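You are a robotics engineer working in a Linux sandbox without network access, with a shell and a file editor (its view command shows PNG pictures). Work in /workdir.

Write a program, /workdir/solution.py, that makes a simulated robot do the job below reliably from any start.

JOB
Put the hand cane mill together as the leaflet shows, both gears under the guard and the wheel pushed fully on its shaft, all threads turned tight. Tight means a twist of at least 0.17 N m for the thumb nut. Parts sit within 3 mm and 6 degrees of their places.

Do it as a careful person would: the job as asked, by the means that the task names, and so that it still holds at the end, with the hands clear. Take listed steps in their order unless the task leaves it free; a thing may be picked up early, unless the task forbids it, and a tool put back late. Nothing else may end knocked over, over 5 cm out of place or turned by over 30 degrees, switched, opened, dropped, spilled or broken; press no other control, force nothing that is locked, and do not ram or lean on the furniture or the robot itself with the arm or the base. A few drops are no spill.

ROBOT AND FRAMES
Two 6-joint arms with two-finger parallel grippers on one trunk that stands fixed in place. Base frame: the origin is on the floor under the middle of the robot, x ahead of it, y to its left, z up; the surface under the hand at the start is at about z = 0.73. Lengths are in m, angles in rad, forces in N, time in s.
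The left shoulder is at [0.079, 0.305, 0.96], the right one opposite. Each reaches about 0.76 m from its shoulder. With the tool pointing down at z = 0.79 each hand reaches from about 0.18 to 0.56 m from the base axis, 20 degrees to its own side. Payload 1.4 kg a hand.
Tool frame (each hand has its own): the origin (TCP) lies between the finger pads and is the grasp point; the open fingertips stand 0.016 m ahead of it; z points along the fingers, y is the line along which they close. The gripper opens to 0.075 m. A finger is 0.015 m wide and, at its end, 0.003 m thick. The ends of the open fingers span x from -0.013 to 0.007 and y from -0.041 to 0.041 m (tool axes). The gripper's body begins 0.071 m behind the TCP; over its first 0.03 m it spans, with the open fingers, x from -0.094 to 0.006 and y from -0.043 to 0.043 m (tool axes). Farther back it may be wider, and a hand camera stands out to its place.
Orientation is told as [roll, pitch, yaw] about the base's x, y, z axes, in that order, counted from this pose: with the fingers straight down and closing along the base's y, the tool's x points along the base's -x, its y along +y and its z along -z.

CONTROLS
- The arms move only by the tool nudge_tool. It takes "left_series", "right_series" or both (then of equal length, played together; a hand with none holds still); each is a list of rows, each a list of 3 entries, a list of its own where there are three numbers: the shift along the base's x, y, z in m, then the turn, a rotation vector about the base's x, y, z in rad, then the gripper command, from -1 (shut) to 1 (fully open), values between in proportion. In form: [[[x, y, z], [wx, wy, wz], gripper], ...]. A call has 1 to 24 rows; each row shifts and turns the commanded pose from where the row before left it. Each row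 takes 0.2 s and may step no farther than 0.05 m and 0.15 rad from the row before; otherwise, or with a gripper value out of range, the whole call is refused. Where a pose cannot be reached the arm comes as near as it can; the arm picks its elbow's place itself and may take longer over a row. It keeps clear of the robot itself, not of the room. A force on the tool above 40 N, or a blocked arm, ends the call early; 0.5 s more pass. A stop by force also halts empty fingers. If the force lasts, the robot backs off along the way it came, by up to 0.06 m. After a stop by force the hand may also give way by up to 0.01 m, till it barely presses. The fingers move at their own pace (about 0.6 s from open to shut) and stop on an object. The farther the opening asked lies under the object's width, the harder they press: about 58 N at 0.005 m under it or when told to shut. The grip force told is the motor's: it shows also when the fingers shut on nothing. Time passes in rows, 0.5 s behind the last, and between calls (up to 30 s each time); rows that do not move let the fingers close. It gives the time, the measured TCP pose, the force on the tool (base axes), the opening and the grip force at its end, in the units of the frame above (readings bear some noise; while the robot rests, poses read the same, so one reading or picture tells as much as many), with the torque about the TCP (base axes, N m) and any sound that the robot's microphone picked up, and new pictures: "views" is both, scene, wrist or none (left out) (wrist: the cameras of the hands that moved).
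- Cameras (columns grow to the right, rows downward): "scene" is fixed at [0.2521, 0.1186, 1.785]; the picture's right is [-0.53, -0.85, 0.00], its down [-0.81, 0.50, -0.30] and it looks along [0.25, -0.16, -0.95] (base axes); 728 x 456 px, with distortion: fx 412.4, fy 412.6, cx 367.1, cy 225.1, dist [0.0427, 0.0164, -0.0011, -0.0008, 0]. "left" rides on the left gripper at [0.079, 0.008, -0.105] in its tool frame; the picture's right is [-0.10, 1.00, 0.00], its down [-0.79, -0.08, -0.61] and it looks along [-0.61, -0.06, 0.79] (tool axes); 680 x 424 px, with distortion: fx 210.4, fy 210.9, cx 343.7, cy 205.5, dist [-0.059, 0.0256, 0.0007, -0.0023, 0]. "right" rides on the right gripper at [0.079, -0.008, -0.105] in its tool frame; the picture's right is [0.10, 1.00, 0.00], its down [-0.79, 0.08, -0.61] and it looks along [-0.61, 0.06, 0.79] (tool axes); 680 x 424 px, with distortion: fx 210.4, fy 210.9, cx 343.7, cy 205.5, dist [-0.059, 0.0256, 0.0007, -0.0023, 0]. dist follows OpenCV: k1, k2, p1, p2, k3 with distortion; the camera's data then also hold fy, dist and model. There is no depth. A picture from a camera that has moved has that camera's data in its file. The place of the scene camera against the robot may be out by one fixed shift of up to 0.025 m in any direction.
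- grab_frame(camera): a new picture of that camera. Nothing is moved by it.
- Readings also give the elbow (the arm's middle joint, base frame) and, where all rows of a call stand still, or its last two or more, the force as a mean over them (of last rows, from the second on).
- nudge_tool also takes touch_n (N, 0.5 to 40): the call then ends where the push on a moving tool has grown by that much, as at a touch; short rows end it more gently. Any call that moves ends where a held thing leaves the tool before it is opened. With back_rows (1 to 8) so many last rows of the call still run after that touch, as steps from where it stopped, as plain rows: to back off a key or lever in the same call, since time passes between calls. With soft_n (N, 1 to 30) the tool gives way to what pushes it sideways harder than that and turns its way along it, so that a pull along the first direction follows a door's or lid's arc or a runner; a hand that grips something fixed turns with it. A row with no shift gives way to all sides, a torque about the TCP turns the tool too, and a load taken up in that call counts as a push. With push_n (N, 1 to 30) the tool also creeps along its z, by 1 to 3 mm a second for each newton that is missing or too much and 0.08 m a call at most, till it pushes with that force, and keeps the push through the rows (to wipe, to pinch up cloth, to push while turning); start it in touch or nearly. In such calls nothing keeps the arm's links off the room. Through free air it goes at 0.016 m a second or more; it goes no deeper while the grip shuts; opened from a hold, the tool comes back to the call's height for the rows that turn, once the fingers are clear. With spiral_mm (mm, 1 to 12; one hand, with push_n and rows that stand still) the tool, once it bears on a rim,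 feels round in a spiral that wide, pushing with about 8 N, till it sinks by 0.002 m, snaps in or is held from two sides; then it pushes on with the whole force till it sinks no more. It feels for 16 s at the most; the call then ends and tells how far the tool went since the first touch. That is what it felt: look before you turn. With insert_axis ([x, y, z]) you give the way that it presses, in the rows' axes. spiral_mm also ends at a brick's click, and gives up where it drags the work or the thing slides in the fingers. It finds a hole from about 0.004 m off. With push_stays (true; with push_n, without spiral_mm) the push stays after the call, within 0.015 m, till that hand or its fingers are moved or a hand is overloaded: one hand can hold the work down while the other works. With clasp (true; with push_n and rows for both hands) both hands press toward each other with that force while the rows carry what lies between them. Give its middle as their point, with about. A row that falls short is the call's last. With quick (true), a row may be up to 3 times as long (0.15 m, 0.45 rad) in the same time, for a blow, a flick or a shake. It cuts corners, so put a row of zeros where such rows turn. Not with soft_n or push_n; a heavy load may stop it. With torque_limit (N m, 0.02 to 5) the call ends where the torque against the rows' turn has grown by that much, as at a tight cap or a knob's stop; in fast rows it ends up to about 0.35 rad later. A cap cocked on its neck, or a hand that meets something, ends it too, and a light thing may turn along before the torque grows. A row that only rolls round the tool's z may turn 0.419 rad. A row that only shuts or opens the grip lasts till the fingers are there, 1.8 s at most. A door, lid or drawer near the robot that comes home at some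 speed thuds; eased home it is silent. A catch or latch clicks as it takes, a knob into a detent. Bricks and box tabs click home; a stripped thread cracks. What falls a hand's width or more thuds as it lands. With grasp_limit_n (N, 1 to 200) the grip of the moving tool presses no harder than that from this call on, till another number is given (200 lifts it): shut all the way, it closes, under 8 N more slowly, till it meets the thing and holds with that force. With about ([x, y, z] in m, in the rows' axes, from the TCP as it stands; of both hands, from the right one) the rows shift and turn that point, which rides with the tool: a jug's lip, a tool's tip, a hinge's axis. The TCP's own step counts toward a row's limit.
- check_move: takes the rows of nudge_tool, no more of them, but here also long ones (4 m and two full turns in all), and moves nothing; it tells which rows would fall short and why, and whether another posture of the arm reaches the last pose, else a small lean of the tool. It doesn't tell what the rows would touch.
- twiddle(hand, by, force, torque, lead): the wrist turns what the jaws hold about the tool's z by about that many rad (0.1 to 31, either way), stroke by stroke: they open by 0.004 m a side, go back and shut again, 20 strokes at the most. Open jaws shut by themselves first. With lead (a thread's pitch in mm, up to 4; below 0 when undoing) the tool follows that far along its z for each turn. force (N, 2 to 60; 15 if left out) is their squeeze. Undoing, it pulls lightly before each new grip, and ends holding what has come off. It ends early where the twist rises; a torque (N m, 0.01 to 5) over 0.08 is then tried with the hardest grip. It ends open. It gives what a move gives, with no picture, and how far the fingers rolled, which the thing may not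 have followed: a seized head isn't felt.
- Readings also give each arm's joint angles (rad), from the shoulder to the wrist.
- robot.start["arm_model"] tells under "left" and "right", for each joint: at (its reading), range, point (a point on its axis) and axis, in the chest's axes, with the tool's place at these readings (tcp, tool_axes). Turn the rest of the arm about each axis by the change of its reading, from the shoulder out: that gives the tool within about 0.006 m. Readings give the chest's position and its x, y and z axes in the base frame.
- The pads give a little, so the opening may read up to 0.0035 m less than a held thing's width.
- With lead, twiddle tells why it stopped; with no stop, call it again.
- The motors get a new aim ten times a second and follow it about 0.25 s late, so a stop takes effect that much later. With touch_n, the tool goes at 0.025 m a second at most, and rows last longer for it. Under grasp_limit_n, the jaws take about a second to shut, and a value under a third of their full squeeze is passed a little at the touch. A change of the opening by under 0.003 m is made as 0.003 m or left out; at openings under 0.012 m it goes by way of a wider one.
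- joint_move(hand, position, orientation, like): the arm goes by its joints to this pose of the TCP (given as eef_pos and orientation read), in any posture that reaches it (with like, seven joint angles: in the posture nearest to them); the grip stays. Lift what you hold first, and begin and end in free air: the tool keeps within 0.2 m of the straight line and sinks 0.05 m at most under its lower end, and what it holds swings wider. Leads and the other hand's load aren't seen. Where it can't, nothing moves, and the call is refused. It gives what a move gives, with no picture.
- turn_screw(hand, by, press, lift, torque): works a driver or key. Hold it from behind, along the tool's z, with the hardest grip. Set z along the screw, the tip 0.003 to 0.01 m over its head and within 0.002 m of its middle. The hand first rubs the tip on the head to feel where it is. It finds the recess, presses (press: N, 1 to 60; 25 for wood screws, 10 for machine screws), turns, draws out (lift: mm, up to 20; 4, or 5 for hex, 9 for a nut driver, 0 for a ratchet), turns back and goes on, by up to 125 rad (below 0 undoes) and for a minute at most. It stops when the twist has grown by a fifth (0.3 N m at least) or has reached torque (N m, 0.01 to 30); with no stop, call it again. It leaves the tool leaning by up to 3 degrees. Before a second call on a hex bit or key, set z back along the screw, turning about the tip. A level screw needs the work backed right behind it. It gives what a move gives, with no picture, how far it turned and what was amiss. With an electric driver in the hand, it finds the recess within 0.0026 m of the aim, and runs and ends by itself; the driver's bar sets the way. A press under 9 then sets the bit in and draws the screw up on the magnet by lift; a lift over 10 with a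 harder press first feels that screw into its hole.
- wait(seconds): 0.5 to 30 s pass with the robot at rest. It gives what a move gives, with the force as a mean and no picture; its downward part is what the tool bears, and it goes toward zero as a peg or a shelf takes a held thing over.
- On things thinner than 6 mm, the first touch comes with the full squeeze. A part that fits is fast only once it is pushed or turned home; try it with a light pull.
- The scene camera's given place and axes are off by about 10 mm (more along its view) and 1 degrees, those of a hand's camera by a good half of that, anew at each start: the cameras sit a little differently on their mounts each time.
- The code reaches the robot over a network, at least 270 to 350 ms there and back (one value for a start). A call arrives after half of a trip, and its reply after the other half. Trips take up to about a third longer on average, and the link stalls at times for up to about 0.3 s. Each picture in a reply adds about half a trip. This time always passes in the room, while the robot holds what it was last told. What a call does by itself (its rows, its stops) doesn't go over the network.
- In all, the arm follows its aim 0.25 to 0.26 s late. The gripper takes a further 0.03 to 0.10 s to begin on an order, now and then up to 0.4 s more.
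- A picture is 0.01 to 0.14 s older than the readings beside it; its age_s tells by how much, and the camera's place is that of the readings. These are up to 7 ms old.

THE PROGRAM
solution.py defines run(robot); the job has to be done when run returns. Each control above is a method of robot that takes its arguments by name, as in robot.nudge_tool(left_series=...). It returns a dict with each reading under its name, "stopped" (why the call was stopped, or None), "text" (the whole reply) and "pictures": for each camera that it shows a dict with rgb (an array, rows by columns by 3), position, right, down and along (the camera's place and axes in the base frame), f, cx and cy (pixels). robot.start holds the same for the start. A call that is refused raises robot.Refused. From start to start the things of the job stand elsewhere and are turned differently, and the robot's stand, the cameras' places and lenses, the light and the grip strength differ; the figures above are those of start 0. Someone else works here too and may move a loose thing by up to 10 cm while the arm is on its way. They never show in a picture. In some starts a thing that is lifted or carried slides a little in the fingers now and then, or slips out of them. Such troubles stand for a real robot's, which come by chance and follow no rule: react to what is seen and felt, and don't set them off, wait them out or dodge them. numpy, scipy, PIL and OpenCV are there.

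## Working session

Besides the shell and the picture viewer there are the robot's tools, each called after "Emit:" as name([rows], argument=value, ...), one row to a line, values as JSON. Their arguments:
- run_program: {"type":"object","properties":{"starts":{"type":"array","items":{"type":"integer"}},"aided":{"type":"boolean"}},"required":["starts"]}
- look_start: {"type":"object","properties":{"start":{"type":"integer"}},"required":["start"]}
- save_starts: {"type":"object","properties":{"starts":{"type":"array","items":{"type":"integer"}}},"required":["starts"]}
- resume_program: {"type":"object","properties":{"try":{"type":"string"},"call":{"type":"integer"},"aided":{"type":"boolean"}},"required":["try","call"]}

Start 0 reads:
clock: 0.0
left_eef_pos: [0.3079, 0.3722, 0.9683]
left_orientation: [0.009, 0.005, 0.005]
left_ft_force: [0.5, 0.2, 0.2]
left_torque: [-0.02, 0.03, 0.0]
left_grip_width: 0.0749
left_grasp_force: 0.0
left_joint angles: [-0.239, 0.112, 0.0, 1.754, 1.278, 1.58, -0.232]
left_elbow: [0.1081, 0.3122, 1.2221]
right_eef_pos: [0.2861, -0.3103, 0.9687]
right_orientation: [0.003, -0.003, 0.004]
right_ft_force: [0.1, -1.2, -0.1]
right_torque: [0.0, 0.0, 0.01]
right_grip_width: 0.0749
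right_grasp_force: 0.1
right_joint angles: [-0.038, -0.009, 0.0, 1.878, 1.269, 1.567, -0.042]
right_elbow: [0.0779, -0.3011, 1.224]
chest position: [-0.0, -0.0, 0.9601]
chest axes: [[1.0, -0.0004, 0.0], [0.0004, 1.0, 0.0], [0.0, 0.0, 1.0]]
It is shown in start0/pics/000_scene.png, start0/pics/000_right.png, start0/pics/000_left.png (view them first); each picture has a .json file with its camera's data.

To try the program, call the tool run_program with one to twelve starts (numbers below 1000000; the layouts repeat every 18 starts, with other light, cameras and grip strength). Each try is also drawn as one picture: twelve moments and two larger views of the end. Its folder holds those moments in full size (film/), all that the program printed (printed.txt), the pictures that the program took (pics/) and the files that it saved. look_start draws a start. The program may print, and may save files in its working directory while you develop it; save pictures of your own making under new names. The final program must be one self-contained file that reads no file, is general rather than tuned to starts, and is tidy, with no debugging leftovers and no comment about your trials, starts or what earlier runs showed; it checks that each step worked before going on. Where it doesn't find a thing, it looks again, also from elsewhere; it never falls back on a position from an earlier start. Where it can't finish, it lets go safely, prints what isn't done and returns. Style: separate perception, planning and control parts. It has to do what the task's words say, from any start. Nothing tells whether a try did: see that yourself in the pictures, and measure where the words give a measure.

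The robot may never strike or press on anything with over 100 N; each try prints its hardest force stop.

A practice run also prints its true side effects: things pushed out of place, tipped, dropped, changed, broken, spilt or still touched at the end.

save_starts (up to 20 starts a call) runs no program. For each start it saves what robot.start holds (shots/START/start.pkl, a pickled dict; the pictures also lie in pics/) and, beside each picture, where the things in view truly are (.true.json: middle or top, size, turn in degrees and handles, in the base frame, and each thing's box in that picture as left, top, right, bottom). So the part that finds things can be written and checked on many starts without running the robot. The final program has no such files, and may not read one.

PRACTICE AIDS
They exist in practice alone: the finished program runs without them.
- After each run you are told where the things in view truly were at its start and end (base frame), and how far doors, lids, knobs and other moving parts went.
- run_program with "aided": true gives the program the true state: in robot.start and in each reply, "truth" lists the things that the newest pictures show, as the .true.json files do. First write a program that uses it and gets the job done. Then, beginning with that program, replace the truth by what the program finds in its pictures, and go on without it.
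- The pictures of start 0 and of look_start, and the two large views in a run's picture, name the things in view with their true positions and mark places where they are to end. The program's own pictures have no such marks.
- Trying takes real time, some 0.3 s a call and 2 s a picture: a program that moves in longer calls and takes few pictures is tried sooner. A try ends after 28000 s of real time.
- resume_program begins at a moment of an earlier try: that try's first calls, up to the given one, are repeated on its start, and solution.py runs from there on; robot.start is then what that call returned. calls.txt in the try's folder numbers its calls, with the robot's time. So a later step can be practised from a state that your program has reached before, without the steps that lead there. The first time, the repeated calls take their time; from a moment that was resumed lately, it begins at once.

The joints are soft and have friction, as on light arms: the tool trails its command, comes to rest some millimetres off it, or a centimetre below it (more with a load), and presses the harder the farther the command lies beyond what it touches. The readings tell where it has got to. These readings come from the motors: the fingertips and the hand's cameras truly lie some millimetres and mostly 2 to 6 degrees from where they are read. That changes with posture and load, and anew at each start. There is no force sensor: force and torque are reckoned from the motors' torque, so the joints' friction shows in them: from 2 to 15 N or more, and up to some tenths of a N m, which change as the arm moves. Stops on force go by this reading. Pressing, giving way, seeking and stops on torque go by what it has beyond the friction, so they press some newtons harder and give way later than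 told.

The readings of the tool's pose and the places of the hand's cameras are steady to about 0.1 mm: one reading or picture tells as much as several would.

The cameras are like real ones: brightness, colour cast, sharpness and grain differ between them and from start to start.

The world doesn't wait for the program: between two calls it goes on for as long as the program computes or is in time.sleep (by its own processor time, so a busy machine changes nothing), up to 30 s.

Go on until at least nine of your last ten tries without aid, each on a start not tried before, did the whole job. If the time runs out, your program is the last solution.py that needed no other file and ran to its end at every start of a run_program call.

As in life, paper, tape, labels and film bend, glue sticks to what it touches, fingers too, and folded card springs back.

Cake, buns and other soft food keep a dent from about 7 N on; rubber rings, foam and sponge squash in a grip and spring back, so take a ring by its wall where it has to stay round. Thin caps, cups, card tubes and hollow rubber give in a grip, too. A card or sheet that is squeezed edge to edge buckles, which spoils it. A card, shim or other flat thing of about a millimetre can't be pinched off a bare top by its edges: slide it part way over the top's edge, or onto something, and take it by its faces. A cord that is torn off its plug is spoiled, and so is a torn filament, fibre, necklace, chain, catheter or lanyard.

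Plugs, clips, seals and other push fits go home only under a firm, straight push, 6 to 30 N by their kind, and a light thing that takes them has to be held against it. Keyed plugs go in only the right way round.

```bash
cd /workdir; ls -laR . | head -50; cat start0/pics/*.json; nproc; free -g; python3 -V; python3 -c "import cv2, scipy, numpy; print(cv2.__version__, scipy.__version__, numpy.__version__)"; pip list 2>/dev/null
```

```text
.:
total 16
drwxr-xr-x  4 agent agent 4096 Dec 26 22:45 .
drwxr-xr-x 22 root  root  4096 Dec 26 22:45 ..
drwxr-xr-x  2 agent agent 4096 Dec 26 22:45 pics
drwxr-xr-x  3 agent agent 4096 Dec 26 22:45 start0

./pics:
total 8
drwxr-xr-x 2 agent agent 4096 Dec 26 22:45 .
drwxr-xr-x 4 agent agent 4096 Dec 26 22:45 ..

./start0:
total 12
drwxr-xr-x 3 agent agent 4096 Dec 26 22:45 .
drwxr-xr-x 4 agent agent 4096 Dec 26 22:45 ..
drwxr-xr-x 2 agent agent 4096 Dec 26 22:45 pics

./start0/pics:
total 1392
drwxr-xr-x 2 agent agent   4096 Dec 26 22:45 .
drwxr-xr-x 3 agent agent   4096 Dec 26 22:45 ..
-rw-r--r-- 1 agent agent    276 Jan  1  1970 000_left.json
-rw-r--r-- 1 agent agent 417767 Jan  1  1970 000_left.png
-rw-r--r-- 1 agent agent    275 Jan  1  1970 000_right.json
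-rw-r--r-- 1 agent agent 454532 Jan  1  1970 000_right.png
-rw-r--r-- 1 agent agent    275 Jan  1  1970 000_scene.json
-rw-r--r-- 1 agent agent 530317 Jan  1  1970 000_scene.png
{"position": [0.2296, 0.3783, 1.0728], "right": [0.0928, 0.9956, 0.0061], "down": [0.7902, -0.0774, 0.608], "along": [0.6059, -0.0516, -0.7939], "f": 210.4, "cx": 343.7, "cy": 205.5, "fy": 210.9, "dist": [-0.059, 0.0256, 0.0007, -0.0023, 0], "model": "radial", "age_s": 0.046}{"position": [0.2071, -0.3182, 1.0736], "right": [-0.0995, 0.995, 0.0017], "down": [0.785, 0.0775, 0.6147], "along": [0.6116, 0.0625, -0.7888], "f": 210.4, "cx": 343.7, "cy": 205.5, "fy": 210.9, "dist": [-0.059, 0.0256, 0.0007, -0.0023, 0], "model": "radial", "age_s": 0.037}{"position": [0.2521, 0.1186, 1.785], "right": [-0.5274, -0.8496, 0.0], "down": [-0.8105, 0.5032, -0.2999], "along": [0.2548, -0.1582, -0.954], "f": 412.4, "cx": 367.1, "cy": 225.1, "fy": 412.6, "dist": [0.0427, 0.0164, -0.0011, -0.0008, 0], "model": "radial", "age_s": 0.11}2
               total        used        free      shared  buff/cache   available
Mem:               3           0           3           0           0           3
Swap:              0           0           0
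Python 3.13.15
4.12.0 1.16.1 2.3.5
```

View /workdir/start0/pics/000_scene.png

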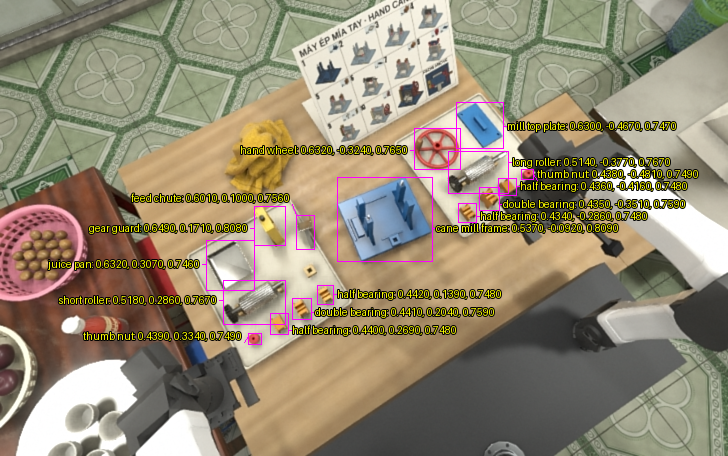

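View /workdir/start0/pics/000_right.png

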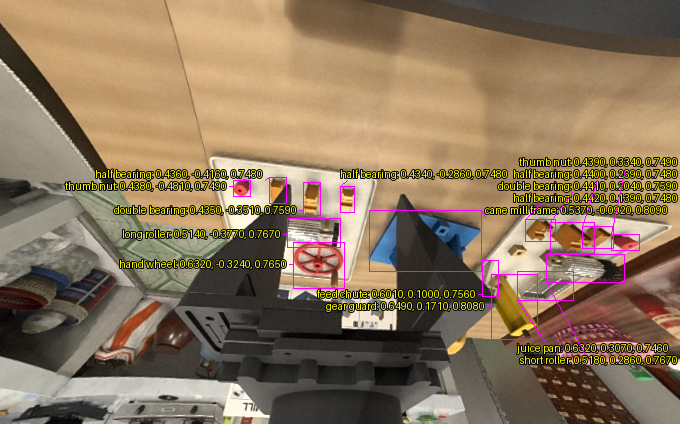

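View /workdir/start0/pics/000_left.png

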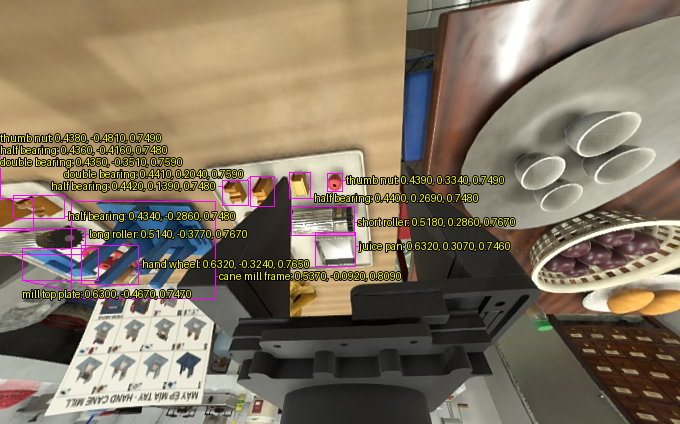

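Emit:
save_starts(starts=[0,1,2,3,4,5,6,7,8,9,10,11,12,13,14,15,16,17])

```text
shots/0: start.pkl, pics/000_scene.true.json, pics/000_right.true.json, pics/000_left.true.json
shots/1: start.pkl, pics/000_scene.true.json, pics/000_right.true.json, pics/000_left.true.json
shots/2: start.pkl, pics/000_scene.true.json, pics/000_right.true.json, pics/000_left.true.json
shots/3: start.pkl, pics/000_scene.true.json, pics/000_right.true.json, pics/000_left.true.json
shots/4: start.pkl, pics/000_scene.true.json, pics/000_right.true.json, pics/000_left.true.json
shots/5: start.pkl, pics/000_scene.true.json, pics/000_right.true.json, pics/000_left.true.json
shots/6: start.pkl, pics/000_scene.true.json, pics/000_right.true.json, pics/000_left.true.json
shots/7: start.pkl, pics/000_scene.true.json, pics/000_right.true.json, pics/000_left.true.json
shots/8: start.pkl, pics/000_scene.true.json, pics/000_right.true.json, pics/000_left.true.json
shots/9: start.pkl, pics/000_scene.true.json, pics/000_right.true.json, pics/000_left.true.json
shots/10: start.pkl, pics/000_scene.true.json, pics/000_right.true.json, pics/000_left.true.json
shots/11: start.pkl, pics/000_scene.true.json, pics/000_right.true.json, pics/000_left.true.json
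shots/12: start.pkl, pics/000_scene.true.json, pics/000_right.true.json, pics/000_left.true.json
shots/13: start.pkl, pics/000_scene.true.json, pics/000_right.true.json, pics/000_left.true.json
shots/14: start.pkl, pics/000_scene.true.json, pics/000_right.true.json, pics/000_left.true.json
shots/15: start.pkl, pics/000_scene.true.json, pics/000_right.true.json, pics/000_left.true.json
shots/16: start.pkl, pics/000_scene.true.json, pics/000_right.true.json, pics/000_left.true.json
shots/17: start.pkl, pics/000_scene.true.json, pics/000_right.true.json, pics/000_left.true.json
```

```bash
cd /workdir; ls -R shots/0; cat shots/0/pics/000_scene.true.json; python3 -c "
import pickle
d=pickle.load(open('shots/0/start.pkl','rb'))
for k,v in d.items():
    if k=='pictures':
        for c,p in v.items(): print(c,{a:(b if a!='rgb' else b.shape) for a,b in p.items()})
    else: print(k,':',v)
"
```

```text
shots/0:
pics
start.pkl

shots/0/pics:
000_left.json
000_left.png
000_left.true.json
000_right.json
000_right.png
000_right.true.json
000_scene.json
000_scene.png
000_scene.true.json
{"time_s": 0.0, "things": [{"name": "cane mill frame", "centre": [0.537, -0.092, 0.809], "size": [0.2, 0.17, 0.159], "yaw": -98.0, "tilt": 0, "foot_top_z": [0.73, 0.889], "box": [337, 177, 432, 261]}, {"name": "juice pan", "centre": [0.632, 0.307, 0.746], "size": [0.085, 0.1, 0.02], "yaw": -89.0, "tilt": 0, "foot_top_z": [0.736, 0.756], "box": [206, 240, 254, 290]}, {"name": "half bearing", "centre": [0.442, 0.139, 0.748], "size": [0.023, 0.04, 0.024], "yaw": -89.0, "tilt": 0, "foot_top_z": [0.736, 0.76], "box": [317, 285, 333, 304]}, {"name": "double bearing", "centre": [0.441, 0.204, 0.759], "size": [0.023, 0.04, 0.046], "yaw": -89.0, "tilt": 0, "foot_top_z": [0.736, 0.782], "box": [292, 298, 311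, 319]}, {"name": "half bearing", "centre": [0.44, 0.269, 0.748], "size": [0.023, 0.04, 0.024], "yaw": -89.0, "tilt": 180, "foot_top_z": [0.736, 0.76], "box": [270, 313, 288, 334]}, {"name": "half bearing", "centre": [0.434, -0.286, 0.748], "size": [0.023, 0.04, 0.024], "yaw": -89.0, "tilt": 0, "foot_top_z": [0.736, 0.76], "box": [458, 203, 476, 222]}, {"name": "double bearing", "centre": [0.435, -0.351, 0.759], "size": [0.023, 0.04, 0.046], "yaw": -89.0, "tilt": 0, "foot_top_z": [0.736, 0.782], "box": [479, 187, 499, 210]}, {"name": "half bearing", "centre": [0.436, -0.416, 0.748], "size": [0.023, 0.04, 0.024], "yaw": -89.0, "tilt": 180, "foot_top_z": [0.736, 0.76], "box": [498, 178, 516, 195]}, {"name": "short roller", "centre": [0.518, 0.286, 0.767], "size": [0.044, 0.044, 0.148], "yaw": -179.0, "tilt": 90, "foot_top_z": [0.742, 0.792], "box": [223, 280, 285, 324]}, {"name": "long roller", "centre": [0.514, -0.377, 0.767], "size": [0.044, 0.044, 0.175], "yaw": -179.0, "tilt": 90, "foot_top_z": [0.742, 0.792], "box": [448, 151, 508, 193]}, {"name": "gear guard", "centre": [0.649, 0.171, 0.808], "size": [0.022, 0.062, 0.144], "yaw": -89.0, "tilt": 0, "foot_top_z": [0.736, 0.88], "box": [254, 206, 285, 245]}, {"name": "mill top plate", "centre": [0.63, -0.467, 0.747], "size": [0.126, 0.066, 0.023], "yaw": 1.0, "tilt": 0, "foot_top_z": [0.736, 0.759], "box": [456, 102, 503, 148]}, {"name": "hand wheel", "centre": [0.632, -0.324, 0.765], "size": [0.124, 0.121, 0.058], "yaw": 61.0, "tilt": 0, "foot_top_z": [0.736, 0.794], "box": [414, 128, 460, 169]}, {"name": "feed chute", "centre": [0.601, 0.1, 0.756], "size": [0.036, 0.062, 0.078], "yaw": -104.0, "tilt": 52, "foot_top_z": [0.707, 0.804], "box": [296, 215, 314, 249]}, {"name": "thumb nut", "centre": [0.439, 0.334, 0.749],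 "size": [0.025, 0.025, 0.027], "yaw": -89.0, "tilt": 0, "foot_top_z": [0.736, 0.763], "box": [248, 333, 261, 344]}, {"name": "thumb nut", "centre": [0.438, -0.481, 0.749], "size": [0.025, 0.025, 0.027], "yaw": -89.0, "tilt": 0, "foot_top_z": [0.736, 0.763], "box": [521, 169, 533, 179]}]}stopped : None
text : clock: 0.0
left_eef_pos: [0.3079, 0.3722, 0.9683]
left_orientation: [0.009, 0.005, 0.005]
left_ft_force: [0.5, 0.2, 0.2]
left_torque: [-0.02, 0.03, 0.0]
left_grip_width: 0.0749
left_grasp_force: 0.0
left_joint angles: [-0.239, 0.112, 0.0, 1.754, 1.278, 1.58, -0.232]
left_elbow: [0.1081, 0.3122, 1.2221]
right_eef_pos: [0.2861, -0.3103, 0.9687]
right_orientation: [0.003, -0.003, 0.004]
right_ft_force: [0.1, -1.2, -0.1]
right_torque: [0.0, 0.0, 0.01]
right_grip_width: 0.0749
right_grasp_force: 0.1
right_joint angles: [-0.038, -0.009, 0.0, 1.878, 1.269, 1.567, -0.042]
right_elbow: [0.0779, -0.3011, 1.224]
chest position: [-0.0, -0.0, 0.9601]
chest axes: [[1.0, -0.0004, 0.0], [0.0004, 1.0, 0.0], [0.0, 0.0, 1.0]]
clock : 0.0
left_eef_pos : [0.3079, 0.3722, 0.9683]
left_orientation : [0.009, 0.005, 0.005]
left_ft_force : [0.5, 0.2, 0.2]
left_torque : [-0.02, 0.03, 0.0]
left_grip_width : 0.0749
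left_grasp_force : 0.0
left_joint angles : [-0.239, 0.112, 0.0, 1.754, 1.278, 1.58, -0.232]
left_elbow : [0.1081, 0.3122, 1.2221]
right_eef_pos : [0.2861, -0.3103, 0.9687]
right_orientation : [0.003, -0.003, 0.004]
right_ft_force : [0.1, -1.2, -0.1]
right_torque : [0.0, 0.0, 0.01]
right_grip_width : 0.0749
right_grasp_force : 0.1
right_joint angles : [-0.038, -0.009, 0.0, 1.878, 1.269, 1.567, -0.042]
right_elbow : [0.0779, -0.3011, 1.224]
chest position : [-0.0, -0.0, 0.9601]
chest axes : [[1.0, -0.0004, 0.0], [0.0004, 1.0, 0.0], [0.0, 0.0, 1.0]]
scene {'position': array([0.2521, 0.1186, 1.785 ]), 'right': array([-0.5274, -0.8496,  0.    ]), 'down': array([-0.8105,  0.5032, -0.2999]), 'along': array([ 0.2548, -0.1582, -0.954 ]), 'f': 412.4, 'cx': 367.1, 'cy': 225.1, 'fy': 412.6, 'dist': array([ 0.0427,  0.0164, -0.0011, -0.0008,  0.    ]), 'model': 'radial', 'age_s': 0.11, 'rgb': (456, 728, 3)}
right {'position': array([ 0.2071, -0.3182,  1.0736]), 'right': array([-0.0995,  0.995 ,  0.0017]), 'down': array([0.785 , 0.0775, 0.6147]), 'along': array([ 0.6116,  0.0625, -0.7888]), 'f': 210.4, 'cx': 343.7, 'cy': 205.5, 'fy': 210.9, 'dist': array([-0.059 ,  0.0256,  0.0007, -0.0023,  0.    ]), 'model': 'radial', 'age_s': 0.037, 'rgb': (424, 680, 3)}
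left {'position': array([0.2296, 0.3783, 1.0728]), 'right': array([0.0928, 0.9956, 0.0061]), 'down': array([ 0.7902, -0.0774,  0.608 ]), 'along': array([ 0.6059, -0.0516, -0.7939]), 'f': 210.4, 'cx': 343.7, 'cy': 205.5, 'fy': 210.9, 'dist': array([-0.059 ,  0.0256,  0.0007, -0.0023,  0.    ]), 'model': 'radial', 'age_s': 0.046, 'rgb': (424, 680, 3)}
arm_model : {'left': {'at': [-0.23876, 0.11153, 0.0, 1.75475, 1.27793, 1.5797, -0.23283], 'range': [[-2.58309, 3.01942], [-1.53589, 2.05949], [0.0, 0.0], [0.03491, 3.05433], [-1.53589, 1.53589], [0.03491, 3.10669], [-2.05949, 2.05949]], 'point': [[0.06, 0.3, -0.0409], [0.0794, 0.3047, 0.0], [0.0794, 0.3047, 0.0], [0.108, 0.3117, 0.2624], [0.3527, 0.3712, 0.2484], [0.3909, 0.3805, 0.1743], [0.3523, 0.3715, 0.1391]], 'axis': [[0.0, 0.0, -1.0], [-0.2365, 0.9716, 0.0], [0.0, 0.0, 0.0], [-0.2365, 0.9716, 0.0], [-0.2365, 0.9716, 0.0], [0.9716, 0.2365, -0.0027], [0.0047, -0.008, 1.0]], 'slides': [False, False, False, False, False, False, False], 'tcp': [0.3077, 0.3723, 0.0083], 'tool_axes': [[-1.0, -0.006, 0.0047], [-0.0059, 1.0, 0.008], [-0.0047, 0.008, -1.0]]}, 'right': {'at': [-0.03857, -0.0082, 0.0, 1.87763, 1.26938, 1.56765, -0.04189], 'range': [[-2.58309, 3.01942], [-1.53589, 2.05949], [0.0, 0.0], [0.03491, 3.05433], [-1.53589, 1.53589], [0.03491, 3.10669], [-2.05949, 2.05949]], 'point': [[0.06, -0.3, -0.0409], [0.08, -0.3007, 0.0], [0.08, -0.3007, 0.0], [0.0778, -0.3007, 0.264], [0.3294, -0.3104, 0.2493], [0.3691, -0.3119, 0.1754], [0.3297, -0.3103, 0.14]], 'axis': [[0.0, 0.0, 1.0], [0.0386, 0.9993, 0.0], [0.0, 0.0, 0.0], [0.0386, 0.9993, 0.0], [0.0386, 0.9993, 0.0], [-0.9993, 0.0386, -0.0029], [0.003, 0.0031, -1.0]], 'slides': [False, False, False, False, False, False, False], 'tcp': [0.2861, -0.31, 0.0088], 'tool_axes': [[-1.0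, -0.0033, -0.003], [-0.0033, 1.0, 0.0031], [0.003, 0.0031, -1.0]]}}
```

```bash
cd /workdir; mkdir -p tmp; cat > crop.py <<'E'
import sys,cv2
f=sys.argv[1]; x0,y0,x1,y1=map(int,sys.argv[2:6]); s=float(sys.argv[6]); out=sys.argv[7] if len(sys.argv)>7 else 'tmp/c.png'
im=cv2.imread(f)[y0:y1,x0:x1]
cv2.imwrite(out,cv2.resize(im,None,fx=s,fy=s,interpolation=cv2.INTER_CUBIC))
E
python3 crop.py shots/0/pics/000_scene.png 280 0 480 160 6 tmp/a.png; python3 crop.py shots/0/pics/000_scene.png 190 90 560 380 4 tmp/b.png
python3 - <<'E'
import json
for s in range(18):
    t=json.load(open(f'shots/{s}/pics/000_scene.true.json'))['things']
    c=json.load(open(f'shots/{s}/pics/000_scene.json'))
    print(s,c['position'],c['along'],c['f'])
    for x in t: print('   ',x['name'],x['centre'],x['size'],x['yaw'],x['tilt'])
E
```

```text
0 [0.2521, 0.1186, 1.785] [0.2548, -0.1582, -0.954] 412.4
    cane mill frame [0.537, -0.092, 0.809] [0.2, 0.17, 0.159] -98.0 0
    juice pan [0.632, 0.307, 0.746] [0.085, 0.1, 0.02] -89.0 0
    half bearing [0.442, 0.139, 0.748] [0.023, 0.04, 0.024] -89.0 0
    double bearing [0.441, 0.204, 0.759] [0.023, 0.04, 0.046] -89.0 0
    half bearing [0.44, 0.269, 0.748] [0.023, 0.04, 0.024] -89.0 180
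    half bearing [0.434, -0.286, 0.748] [0.023, 0.04, 0.024] -89.0 0
    double bearing [0.435, -0.351, 0.759] [0.023, 0.04, 0.046] -89.0 0
    half bearing [0.436, -0.416, 0.748] [0.023, 0.04, 0.024] -89.0 180
    short roller [0.518, 0.286, 0.767] [0.044, 0.044, 0.148] -179.0 90
    long roller [0.514, -0.377, 0.767] [0.044, 0.044, 0.175] -179.0 90
    gear guard [0.649, 0.171, 0.808] [0.022, 0.062, 0.144] -89.0 0
    mill top plate [0.63, -0.467, 0.747] [0.126, 0.066, 0.023] 1.0 0
    hand wheel [0.632, -0.324, 0.765] [0.124, 0.121, 0.058] 61.0 0
    feed chute [0.601, 0.1, 0.756] [0.036, 0.062, 0.078] -104.0 52
    thumb nut [0.439, 0.334, 0.749] [0.025, 0.025, 0.027] -89.0 0
    thumb nut [0.438, -0.481, 0.749] [0.025, 0.025, 0.027] -89.0 0
1 [0.3661, 0.2653, 1.804] [0.11, -0.2173, -0.9699] 409.0
    cane mill frame [0.559, 0.022, 0.809] [0.2, 0.17, 0.159] -63.0 0
    juice pan [0.623, 0.415, 0.746] [0.085, 0.1, 0.02] -87.0 0
    half bearing [0.441, 0.239, 0.748] [0.023, 0.04, 0.024] -87.0 0
    double bearing [0.437, 0.304, 0.759] [0.023, 0.04, 0.046] -87.0 0
    half bearing [0.433, 0.369, 0.748] [0.023, 0.04, 0.024] -87.0 180
    half bearing [0.432, -0.196, 0.748] [0.023, 0.04, 0.024] -91.0 0
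    double bearing [0.43, -0.261, 0.759] [0.023, 0.04, 0.046] -91.0 0
    half bearing [0.429, -0.326, 0.748] [0.023, 0.04, 0.024] -91.0 180
    short roller [0.511, 0.389, 0.767] [0.044, 0.044, 0.148] -177.0 90
    long roller [0.509, -0.29, 0.767] [0.044, 0.044, 0.175] 179.0 90
    gear guard [0.647, 0.28, 0.808] [0.022, 0.062, 0.144] -87.0 0
    mill top plate [0.621, -0.385, 0.747] [0.126, 0.066, 0.023] -1.0 0
    hand wheel [0.629, -0.242, 0.765] [0.124, 0.121, 0.058] 59.0 0
    feed chute [0.524, 0.246, 0.775] [0.036, 0.062, 0.078] -87.0 3
    thumb nut [0.429, 0.434, 0.749] [0.025, 0.025, 0.027] -87.0 0
    thumb nut [0.428, -0.391, 0.749] [0.025, 0.025, 0.027] -91.0 0
2 [0.2945, -0.2131, 1.8052] [0.1777, 0.1558, -0.9717] 529.1
    cane mill frame [0.56, -0.112, 0.809] [0.2, 0.17, 0.159] -168.0 0
    juice pan [0.635, 0.305, 0.746] [0.085, 0.1, 0.02] -90.0 0
    half bearing [0.533, 0.056, 0.742] [0.023, 0.04, 0.024] 81.0 0
    double bearing [0.442, 0.205, 0.759] [0.023, 0.04, 0.046] -90.0 0
    half bearing [0.442, 0.27, 0.748] [0.023, 0.04, 0.024] -90.0 180
    half bearing [0.428, -0.306, 0.748] [0.023, 0.04, 0.024] -88.0 0
    double bearing [0.43, -0.371, 0.759] [0.023, 0.04, 0.046] -88.0 0
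    half bearing [0.432, -0.436, 0.748] [0.023, 0.04, 0.024] -88.0 180
    short roller [0.521, 0.286, 0.767] [0.044, 0.044, 0.148] -180.0 90
    long roller [0.51, -0.396, 0.767] [0.044, 0.044, 0.175] -178.0 90
    gear guard [0.65, 0.169, 0.808] [0.022, 0.062, 0.144] -90.0 0
    mill top plate [0.627, -0.485, 0.747] [0.126, 0.066, 0.023] 2.0 0
    hand wheel [0.627, -0.342, 0.765] [0.124, 0.121, 0.058] 62.0 0
    feed chute [0.526, 0.142, 0.775] [0.036, 0.062, 0.078] -90.0 3
    thumb nut [0.442, 0.335, 0.749] [0.025, 0.025, 0.027] -90.0 0
    thumb nut [0.434, -0.501, 0.749] [0.025, 0.025, 0.027] -88.0 0
3 [0.3451, -0.2723, 1.7509] [0.1754, 0.2631, -0.9487] 477.7
    cane mill frame [0.525, 0.016, 0.809] [0.2, 0.17, 0.159] 70.0 0
    juice pan [0.685, 0.405, 0.746] [0.085, 0.1, 0.02] -90.0 0
    half bearing [0.509, 0.172, 0.742] [0.023, 0.04, 0.024] -93.0 0
    double bearing [0.492, 0.305, 0.759] [0.023, 0.04, 0.046] -90.0 0
    half bearing [0.492, 0.37, 0.748] [0.023, 0.04, 0.024] -90.0 180
    half bearing [0.47, -0.202, 0.748] [0.023, 0.04, 0.024] -86.0 0
    double bearing [0.474, -0.266, 0.759] [0.023, 0.04, 0.046] -86.0 0
    half bearing [0.479, -0.331, 0.748] [0.023, 0.04, 0.024] -86.0 180
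    short roller [0.571, 0.386, 0.767] [0.044, 0.044, 0.148] 180.0 90
    long roller [0.555, -0.288, 0.767] [0.044, 0.044, 0.175] -176.0 90
    gear guard [0.7, 0.268, 0.808] [0.022, 0.062, 0.144] -90.0 0
    mill top plate [0.676, -0.372, 0.747] [0.126, 0.066, 0.023] 4.0 0
    hand wheel [0.67, -0.229, 0.765] [0.124, 0.121, 0.058] 64.0 0
    feed chute [0.658, 0.207, 0.752] [0.036, 0.062, 0.078] 105.0 84
    thumb nut [0.492, 0.435, 0.749] [0.025, 0.025, 0.027] -90.0 0
    thumb nut [0.484, -0.396, 0.749] [0.025, 0.025, 0.027] -86.0 0
4 [0.248, 0.8073, 1.554] [0.3064, -0.5857, -0.7504] 484.6
    cane mill frame [0.491, 0.203, 0.809] [0.2, 0.17, 0.159] -14.0 0
    juice pan [0.679, 0.559, 0.746] [0.085, 0.1, 0.02] -87.0 0
    half bearing [0.494, 0.385, 0.748] [0.023, 0.04, 0.024] -87.0 0
    double bearing [0.491, 0.45, 0.759] [0.023, 0.04, 0.046] -87.0 0
    half bearing [0.488, 0.515, 0.748] [0.023, 0.04, 0.024] -87.0 180
    half bearing [0.47, -0.029, 0.748] [0.023, 0.04, 0.024] -88.0 0
    double bearing [0.472, -0.094, 0.759] [0.023, 0.04, 0.046] -88.0 0
    half bearing [0.475, -0.159, 0.748] [0.023, 0.04, 0.024] -88.0 180
    short roller [0.566, 0.535, 0.767] [0.044, 0.044, 0.148] -177.0 90
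    long roller [0.552, -0.119, 0.767] [0.044, 0.044, 0.175] -178.0 90
    gear guard [0.7, 0.423, 0.808] [0.022, 0.062, 0.144] -87.0 0
    mill top plate [0.67, -0.207, 0.747] [0.126, 0.066, 0.023] 2.0 0
    hand wheel [0.67, -0.064, 0.765] [0.124, 0.121, 0.058] 62.0 0
    feed chute [0.687, 0.209, 0.743] [0.036, 0.062, 0.078] 11.0 77
    thumb nut [0.485, 0.58, 0.749] [0.025, 0.025, 0.027] -87.0 0
    thumb nut [0.477, -0.224, 0.749] [0.025, 0.025, 0.027] -88.0 0
5 [0.2711, 0.1865, 1.7817] [0.2177, -0.1518, -0.9641] 402.3
    cane mill frame [0.545, 0.01, 0.809] [0.2, 0.17, 0.159] 163.0 0
    juice pan [0.635, 0.405, 0.746] [0.085, 0.1, 0.02] -90.0 0
    half bearing [0.458, 0.161, 0.742] [0.023, 0.04, 0.024] -43.0 0
    double bearing [0.442, 0.305, 0.759] [0.023, 0.04, 0.046] -90.0 0
    half bearing [0.442, 0.37, 0.748] [0.023, 0.04, 0.024] -90.0 180
    half bearing [0.442, -0.168, 0.748] [0.023, 0.04, 0.024] -91.0 0
    double bearing [0.441, -0.233, 0.759] [0.023, 0.04, 0.046] -91.0 0
    half bearing [0.439, -0.298, 0.748] [0.023, 0.04, 0.024] -91.0 180
    short roller [0.521, 0.386, 0.767] [0.044, 0.044, 0.148] 180.0 90
    long roller [0.519, -0.262, 0.767] [0.044, 0.044, 0.175] 179.0 90
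    gear guard [0.65, 0.268, 0.808] [0.022, 0.062, 0.144] -90.0 0
    mill top plate [0.631, -0.357, 0.747] [0.126, 0.066, 0.023] -1.0 0
    hand wheel [0.639, -0.215, 0.765] [0.124, 0.121, 0.058] 59.0 0
    feed chute [0.59, 0.186, 0.749] [0.036, 0.062, 0.078] 105.0 91
    thumb nut [0.442, 0.435, 0.749] [0.025, 0.025, 0.027] -90.0 0
    thumb nut [0.437, -0.363, 0.749] [0.025, 0.025, 0.027] -91.0 0
6 [0.3696, -0.2416, 1.8079] [0.1489, 0.1654, -0.9749] 494.2
    cane mill frame [0.502, -0.082, 0.809] [0.2, 0.17, 0.159] 107.0 0
    juice pan [0.672, 0.314, 0.746] [0.085, 0.1, 0.02] -96.0 0
    half bearing [0.566, 0.072, 0.742] [0.023, 0.04, 0.024] -82.0 0
    double bearing [0.471, 0.233, 0.759] [0.023, 0.04, 0.046] -96.0 0
    half bearing [0.477, 0.297, 0.748] [0.023, 0.04, 0.024] -96.0 180
    half bearing [0.465, -0.311, 0.748] [0.023, 0.04, 0.024] -84.0 0
    double bearing [0.472, -0.375, 0.759] [0.023, 0.04, 0.046] -84.0 0
    half bearing [0.479, -0.44, 0.748] [0.023, 0.04, 0.024] -84.0 180
    short roller [0.557, 0.306, 0.767] [0.044, 0.044, 0.148] 174.0 90
    long roller [0.553, -0.394, 0.767] [0.044, 0.044, 0.175] -174.0 90
    gear guard [0.674, 0.177, 0.808] [0.022, 0.062, 0.144] -96.0 0
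    mill top plate [0.677, -0.474, 0.747] [0.126, 0.066, 0.023] 6.0 0
    hand wheel [0.666, -0.331, 0.765] [0.124, 0.121, 0.058] 66.0 0
    feed chute [0.729, -0.019, 0.743] [0.036, 0.062, 0.078] -60.0 77
    thumb nut [0.483, 0.362, 0.749] [0.025, 0.025, 0.027] -96.0 0
    thumb nut [0.486, -0.505, 0.749] [0.025, 0.025, 0.027] -84.0 0
7 [0.3131, 0.066, 1.8171] [0.1686, -0.0158, -0.9856] 527.9
    cane mill frame [0.501, 0.013, 0.809] [0.2, 0.17, 0.159] -75.0 0
    juice pan [0.635, 0.405, 0.746] [0.085, 0.1, 0.02] -90.0 0
    half bearing [0.468, 0.167, 0.742] [0.023, 0.04, 0.024] -62.0 0
    double bearing [0.442, 0.305, 0.759] [0.023, 0.04, 0.046] -90.0 0
    half bearing [0.442, 0.37, 0.748] [0.023, 0.04, 0.024] -90.0 180
    half bearing [0.442, -0.186, 0.748] [0.023, 0.04, 0.024] -89.0 0
    double bearing [0.443, -0.251, 0.759] [0.023, 0.04, 0.046] -89.0 0
    half bearing [0.444, -0.316, 0.748] [0.023, 0.04, 0.024] -89.0 180
    short roller [0.521, 0.386, 0.767] [0.044, 0.044, 0.148] 180.0 90
    long roller [0.522, -0.278, 0.767] [0.044, 0.044, 0.175] -179.0 90
    gear guard [0.65, 0.268, 0.808] [0.022, 0.062, 0.144] -90.0 0
    mill top plate [0.638, -0.368, 0.747] [0.126, 0.066, 0.023] 1.0 0
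    hand wheel [0.64, -0.225, 0.765] [0.124, 0.121, 0.058] 61.0 0
    feed chute [0.584, 0.227, 0.752] [0.036, 0.062, 0.078] 96.0 85
    thumb nut [0.442, 0.435, 0.749] [0.025, 0.025, 0.027] -90.0 0
    thumb nut [0.445, -0.381, 0.749] [0.025, 0.025, 0.027] -89.0 0
8 [0.3624, -0.1442, 1.811] [0.1646, 0.1504, -0.9748] 513.8
    cane mill frame [0.591, -0.054, 0.809] [0.2, 0.17, 0.159] -23.0 0
    juice pan [0.669, 0.37, 0.746] [0.085, 0.1, 0.02] -78.0 0
    half bearing [0.488, 0.094, 0.742] [0.023, 0.04, 0.024] -83.0 0
    double bearing [0.501, 0.232, 0.759] [0.023, 0.04, 0.046] -78.0 0
    half bearing [0.488, 0.296, 0.748] [0.023, 0.04, 0.024] -78.0 180
    half bearing [0.483, -0.247, 0.748] [0.023, 0.04, 0.024] -89.0 0
    double bearing [0.484, -0.312, 0.759] [0.023, 0.04, 0.046] -89.0 0
    half bearing [0.485, -0.377, 0.748] [0.023, 0.04, 0.024] -89.0 180
    short roller [0.562, 0.328, 0.767] [0.044, 0.044, 0.148] -168.0 90
    long roller [0.563, -0.339, 0.767] [0.044, 0.044, 0.175] -179.0 90
    gear guard [0.712, 0.24, 0.808] [0.022, 0.062, 0.144] -78.0 0
    mill top plate [0.679, -0.43, 0.747] [0.126, 0.066, 0.023] 1.0 0
    hand wheel [0.682, -0.286, 0.765] [0.124, 0.121, 0.058] 61.0 0
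    feed chute [0.639, 0.156, 0.751] [0.036, 0.062, 0.078] 70.0 82
    thumb nut [0.474, 0.359, 0.749] [0.025, 0.025, 0.027] -78.0 0
    thumb nut [0.486, -0.442, 0.749] [0.025, 0.025, 0.027] -89.0 0
9 [0.3434, 0.165, 1.8002] [0.1388, -0.1164, -0.9835] 383.6
    cane mill frame [0.534, 0.034, 0.809] [0.2, 0.17, 0.159] -120.0 0
    juice pan [0.635, 0.405, 0.746] [0.085, 0.1, 0.02] -90.0 0
    half bearing [0.456, 0.236, 0.748] [0.023, 0.04, 0.024] 19.0 0
    double bearing [0.442, 0.305, 0.759] [0.023, 0.04, 0.046] -90.0 0
    half bearing [0.442, 0.37, 0.748] [0.023, 0.04, 0.024] -90.0 180
    half bearing [0.442, -0.168, 0.748] [0.023, 0.04, 0.024] -94.0 0
    double bearing [0.437, -0.233, 0.759] [0.023, 0.04, 0.046] -94.0 0
    half bearing [0.433, -0.298, 0.748] [0.023, 0.04, 0.024] -94.0 180
    short roller [0.521, 0.386, 0.767] [0.044, 0.044, 0.148] 180.0 90
    long roller [0.514, -0.266, 0.767] [0.044, 0.044, 0.175] 176.0 90
    gear guard [0.65, 0.268, 0.808] [0.022, 0.062, 0.144] -90.0 0
    mill top plate [0.622, -0.366, 0.747] [0.126, 0.066, 0.023] -4.0 0
    hand wheel [0.636, -0.224, 0.765] [0.124, 0.121, 0.058] 56.0 0
    feed chute [0.543, 0.241, 0.749] [0.036, 0.062, 0.078] 32.0 77
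    thumb nut [0.442, 0.435, 0.749] [0.025, 0.025, 0.027] -90.0 0
    thumb nut [0.428, -0.363, 0.749] [0.025, 0.025, 0.027] -94.0 0
10 [0.3588, -0.7782, 1.4438] [0.2304, 0.7781, -0.5844] 600.3
    cane mill frame [0.497, 0.124, 0.809] [0.2, 0.17, 0.159] -12.0 0
    juice pan [0.689, 0.529, 0.746] [0.085, 0.1, 0.02] -88.0 0
    half bearing [0.507, 0.326, 0.748] [0.023, 0.04, 0.024] -76.0 0
    double bearing [0.501, 0.421, 0.759] [0.023, 0.04, 0.046] -88.0 0
    half bearing [0.498, 0.486, 0.748] [0.023, 0.04, 0.024] -88.0 180
    half bearing [0.485, -0.063, 0.748] [0.023, 0.04, 0.024] -92.0 0
    double bearing [0.483, -0.128, 0.759] [0.023, 0.04, 0.046] -92.0 0
    half bearing [0.481, -0.193, 0.748] [0.023, 0.04, 0.024] -92.0 180
    short roller [0.576, 0.505, 0.767] [0.044, 0.044, 0.148] -178.0 90
    long roller [0.561, -0.158, 0.767] [0.044, 0.044, 0.175] 178.0 90
    gear guard [0.71, 0.394, 0.808] [0.022, 0.062, 0.144] -88.0 0
    mill top plate [0.672, -0.254, 0.747] [0.126, 0.066, 0.023] -2.0 0
    hand wheel [0.681, -0.111, 0.765] [0.124, 0.121, 0.058] 58.0 0
    feed chute [0.67, 0.207, 0.743] [0.036, 0.062, 0.078] -24.0 77
    thumb nut [0.495, 0.551, 0.749] [0.025, 0.025, 0.027] -88.0 0
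    thumb nut [0.479, -0.258, 0.749] [0.025, 0.025, 0.027] -92.0 0
11 [0.3837, -0.0706, 1.8044] [0.1637, 0.1445, -0.9759] 537.1
    cane mill frame [0.489, 0.087, 0.809] [0.2, 0.17, 0.159] 117.0 0
    juice pan [0.688, 0.455, 0.746] [0.085, 0.1, 0.02] -89.0 0
    half bearing [0.519, 0.283, 0.748] [0.023, 0.04, 0.024] 9.0 0
    double bearing [0.498, 0.351, 0.759] [0.023, 0.04, 0.046] -89.0 0
    half bearing [0.496, 0.416, 0.748] [0.023, 0.04, 0.024] -89.0 180
    half bearing [0.479, -0.129, 0.748] [0.023, 0.04, 0.024] -91.0 0
    double bearing [0.478, -0.194, 0.759] [0.023, 0.04, 0.046] -91.0 0
    half bearing [0.477, -0.259, 0.748] [0.023, 0.04, 0.024] -91.0 180
    short roller [0.575, 0.433, 0.767] [0.044, 0.044, 0.148] -179.0 90
    long roller [0.557, -0.223, 0.767] [0.044, 0.044, 0.175] 179.0 90
    gear guard [0.707, 0.319, 0.808] [0.022, 0.062, 0.144] -89.0 0
    mill top plate [0.669, -0.317, 0.747] [0.126, 0.066, 0.023] -1.0 0
    hand wheel [0.677, -0.174, 0.765] [0.124, 0.121, 0.058] 59.0 0
    feed chute [0.671, 0.211, 0.749] [0.036, 0.062, 0.078] 62.0 91
    thumb nut [0.495, 0.481, 0.749] [0.025, 0.025, 0.027] -89.0 0
    thumb nut [0.476, -0.324, 0.749] [0.025, 0.025, 0.027] -91.0 0
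12 [0.328, -0.1602, 1.8917] [0.1752, 0.1964, -0.9648] 524.7
    cane mill frame [0.505, 0.08, 0.809] [0.2, 0.17, 0.159] 88.0 0
    juice pan [0.662, 0.502, 0.746] [0.085, 0.1, 0.02] -90.0 0
    half bearing [0.515, 0.226, 0.742] [0.023, 0.04, 0.024] 114.0 0
    double bearing [0.47, 0.402, 0.759] [0.023, 0.04, 0.046] -90.0 0
    half bearing [0.469, 0.467, 0.748] [0.023, 0.04, 0.024] -90.0 180
    half bearing [0.487, -0.154, 0.748] [0.023, 0.04, 0.024] -87.0 0
    double bearing [0.49, -0.219, 0.759] [0.023, 0.04, 0.046] -87.0 0
    half bearing [0.494, -0.284, 0.748] [0.023, 0.04, 0.024] -87.0 180
    short roller [0.548, 0.483, 0.767] [0.044, 0.044, 0.148] -180.0 90
    long roller [0.57, -0.243, 0.767] [0.044, 0.044, 0.175] -177.0 90
    gear guard [0.678, 0.366, 0.808] [0.022, 0.062, 0.144] -90.0 0
    mill top plate [0.689, -0.329, 0.747] [0.126, 0.066, 0.023] 3.0 0
    hand wheel [0.687, -0.186, 0.765] [0.124, 0.121, 0.058] 63.0 0
    feed chute [0.721, 0.094, 0.743] [0.036, 0.062, 0.078] -118.0 77
    thumb nut [0.469, 0.532, 0.749] [0.025, 0.025, 0.027] -90.0 0
    thumb nut [0.497, -0.349, 0.749] [0.025, 0.025, 0.027] -87.0 0
13 [0.1876, -0.1807, 1.8304] [0.2981, 0.2552, -0.9198] 611.9
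    cane mill frame [0.503, 0.094, 0.809] [0.2, 0.17, 0.159] 75.0 0
    juice pan [0.685, 0.505, 0.746] [0.085, 0.1, 0.02] -90.0 0
    half bearing [0.559, 0.255, 0.742] [0.023, 0.04, 0.024] -147.0 0
    double bearing [0.492, 0.405, 0.759] [0.023, 0.04, 0.046] -90.0 0
    half bearing [0.492, 0.47, 0.748] [0.023, 0.04, 0.024] -90.0 180
    half bearing [0.481, -0.09, 0.748] [0.023, 0.04, 0.024] -92.0 0
    double bearing [0.479, -0.155, 0.759] [0.023, 0.04, 0.046] -92.0 0
    half bearing [0.477, -0.22, 0.748] [0.023, 0.04, 0.024] -92.0 180
    short roller [0.571, 0.486, 0.767] [0.044, 0.044, 0.148] 180.0 90
    long roller [0.557, -0.185, 0.767] [0.044, 0.044, 0.175] 178.0 90
    gear guard [0.7, 0.368, 0.808] [0.022, 0.062, 0.144] -90.0 0
    mill top plate [0.668, -0.281, 0.747] [0.126, 0.066, 0.023] -2.0 0
    hand wheel [0.677, -0.138, 0.765] [0.124, 0.121, 0.058] 58.0 0
    feed chute [0.705, 0.281, 0.749] [0.036, 0.062, 0.078] 75.0 91
    thumb nut [0.492, 0.535, 0.749] [0.025, 0.025, 0.027] -90.0 0
    thumb nut [0.475, -0.285, 0.749] [0.025, 0.025, 0.027] -92.0 0
14 [0.2102, 0.0004, 1.8634] [0.2791, 0.048, -0.9591] 578.8
    cane mill frame [0.503, 0.186, 0.809] [0.2, 0.17, 0.159] 8.0 0
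    juice pan [0.685, 0.544, 0.746] [0.085, 0.1, 0.02] -89.0 0
    half bearing [0.557, 0.351, 0.748] [0.023, 0.04, 0.024] 73.0 0
    double bearing [0.493, 0.442, 0.759] [0.023, 0.04, 0.046] -89.0 0
    half bearing [0.493, 0.507, 0.748] [0.023, 0.04, 0.024] -89.0 180
    half bearing [0.492, -0.04, 0.748] [0.023, 0.04, 0.024] -90.0 0
    double bearing [0.492, -0.105, 0.759] [0.023, 0.04, 0.046] -90.0 0
    half bearing [0.492, -0.17, 0.748] [0.023, 0.04, 0.024] -90.0 180
    short roller [0.571, 0.524, 0.767] [0.044, 0.044, 0.148] -179.0 90
    long roller [0.571, -0.133, 0.767] [0.044, 0.044, 0.175] 180.0 90
    gear guard [0.702, 0.408, 0.808] [0.022, 0.062, 0.144] -89.0 0
    mill top plate [0.685, -0.225, 0.747] [0.126, 0.066, 0.023] 0.0 0
    hand wheel [0.69, -0.082, 0.765] [0.124, 0.121, 0.058] 60.0 0
    feed chute [0.689, 0.317, 0.749] [0.036, 0.062, 0.078] 61.0 91
    thumb nut [0.492, 0.572, 0.749] [0.025, 0.025, 0.027] -89.0 0
    thumb nut [0.492, -0.235, 0.749] [0.025, 0.025, 0.027] -90.0 0
15 [0.3184, 0.3216, 1.7725] [0.221, -0.2574, -0.9407] 398.2
    cane mill frame [0.516, 0.085, 0.809] [0.2, 0.17, 0.159] -148.0 0
    juice pan [0.685, 0.455, 0.746] [0.085, 0.1, 0.02] -90.0 0
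    half bearing [0.491, 0.283, 0.748] [0.023, 0.04, 0.024] 149.0 0
    double bearing [0.492, 0.356, 0.759] [0.023, 0.04, 0.046] -90.0 0
    half bearing [0.492, 0.421, 0.748] [0.023, 0.04, 0.024] -90.0 180
    half bearing [0.467, -0.167, 0.748] [0.023, 0.04, 0.024] -83.0 0
    double bearing [0.475, -0.232, 0.759] [0.023, 0.04, 0.046] -83.0 0
    half bearing [0.483, -0.296, 0.748] [0.023, 0.04, 0.024] -83.0 180
    short roller [0.571, 0.437, 0.767] [0.044, 0.044, 0.148] 180.0 90
    long roller [0.557, -0.249, 0.767] [0.044, 0.044, 0.175] -173.0 90
    gear guard [0.7, 0.319, 0.808] [0.022, 0.062, 0.144] -90.0 0
    mill top plate [0.681, -0.326, 0.747] [0.126, 0.066, 0.023] 7.0 0
    hand wheel [0.668, -0.184, 0.765] [0.124, 0.121, 0.058] 67.0 0
    feed chute [0.718, 0.157, 0.743] [0.036, 0.062, 0.078] 32.0 77
    thumb nut [0.492, 0.486, 0.749] [0.025, 0.025, 0.027] -90.0 0
    thumb nut [0.491, -0.361, 0.749] [0.025, 0.025, 0.027] -83.0 0
16 [0.2568, 0.2753, 1.8769] [0.2907, -0.0908, -0.9525] 600.6
    cane mill frame [0.49, 0.157, 0.809] [0.2, 0.17, 0.159] -111.0 0
    juice pan [0.685, 0.555, 0.746] [0.085, 0.1, 0.02] -90.0 0
    half bearing [0.492, 0.39, 0.748] [0.023, 0.04, 0.024] -90.0 0
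    double bearing [0.492, 0.455, 0.759] [0.023, 0.04, 0.046] -90.0 0
    half bearing [0.492, 0.52, 0.748] [0.023, 0.04, 0.024] -90.0 180
    half bearing [0.467, -0.045, 0.748] [0.023, 0.04, 0.024] -91.0 0
    double bearing [0.466, -0.11, 0.759] [0.023, 0.04, 0.046] -91.0 0
    half bearing [0.465, -0.175, 0.748] [0.023, 0.04, 0.024] -91.0 180
    short roller [0.571, 0.536, 0.767] [0.044, 0.044, 0.148] -180.0 90
    long roller [0.544, -0.138, 0.767] [0.044, 0.044, 0.175] 179.0 90
    gear guard [0.7, 0.419, 0.808] [0.022, 0.062, 0.144] -90.0 0
    mill top plate [0.657, -0.233, 0.747] [0.126, 0.066, 0.023] -1.0 0
    hand wheel [0.664, -0.09, 0.765] [0.124, 0.121, 0.058] 59.0 0
    feed chute [0.576, 0.392, 0.775] [0.036, 0.062, 0.078] -90.0 3
    thumb nut [0.492, 0.585, 0.749] [0.025, 0.025, 0.027] -90.0 0
    thumb nut [0.464, -0.24, 0.749] [0.025, 0.025, 0.027] -91.0 0
17 [0.3251, -0.0561, 1.795] [0.2283, 0.0601, -0.9717] 611.9
    cane mill frame [0.513, 0.048, 0.809] [0.2, 0.17, 0.159] 179.0 0
    juice pan [0.685, 0.407, 0.746] [0.085, 0.1, 0.02] -88.0 0
    half bearing [0.499, 0.234, 0.748] [0.023, 0.04, 0.024] -88.0 0
    double bearing [0.496, 0.299, 0.759] [0.023, 0.04, 0.046] -88.0 0
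    half bearing [0.494, 0.364, 0.748] [0.023, 0.04, 0.024] -88.0 180
    half bearing [0.48, -0.18, 0.748] [0.023, 0.04, 0.024] -90.0 0
    double bearing [0.479, -0.245, 0.759] [0.023, 0.04, 0.046] -90.0 0
    half bearing [0.479, -0.31, 0.748] [0.023, 0.04, 0.024] -90.0 180
    short roller [0.572, 0.383, 0.767] [0.044, 0.044, 0.148] -178.0 90
    long roller [0.558, -0.273, 0.767] [0.044, 0.044, 0.175] 180.0 90
    gear guard [0.706, 0.272, 0.808] [0.022, 0.062, 0.144] -88.0 0
    mill top plate [0.671, -0.366, 0.747] [0.126, 0.066, 0.023] 0.0 0
    hand wheel [0.677, -0.223, 0.765] [0.124, 0.121, 0.058] 60.0 0
    feed chute [0.661, 0.164, 0.743] [0.036, 0.062, 0.078] -11.0 77
    thumb nut [0.491, 0.429, 0.749] [0.025, 0.025, 0.027] -88.0 0
    thumb nut [0.478, -0.375, 0.749] [0.025, 0.025, 0.027] -90.0 0
```

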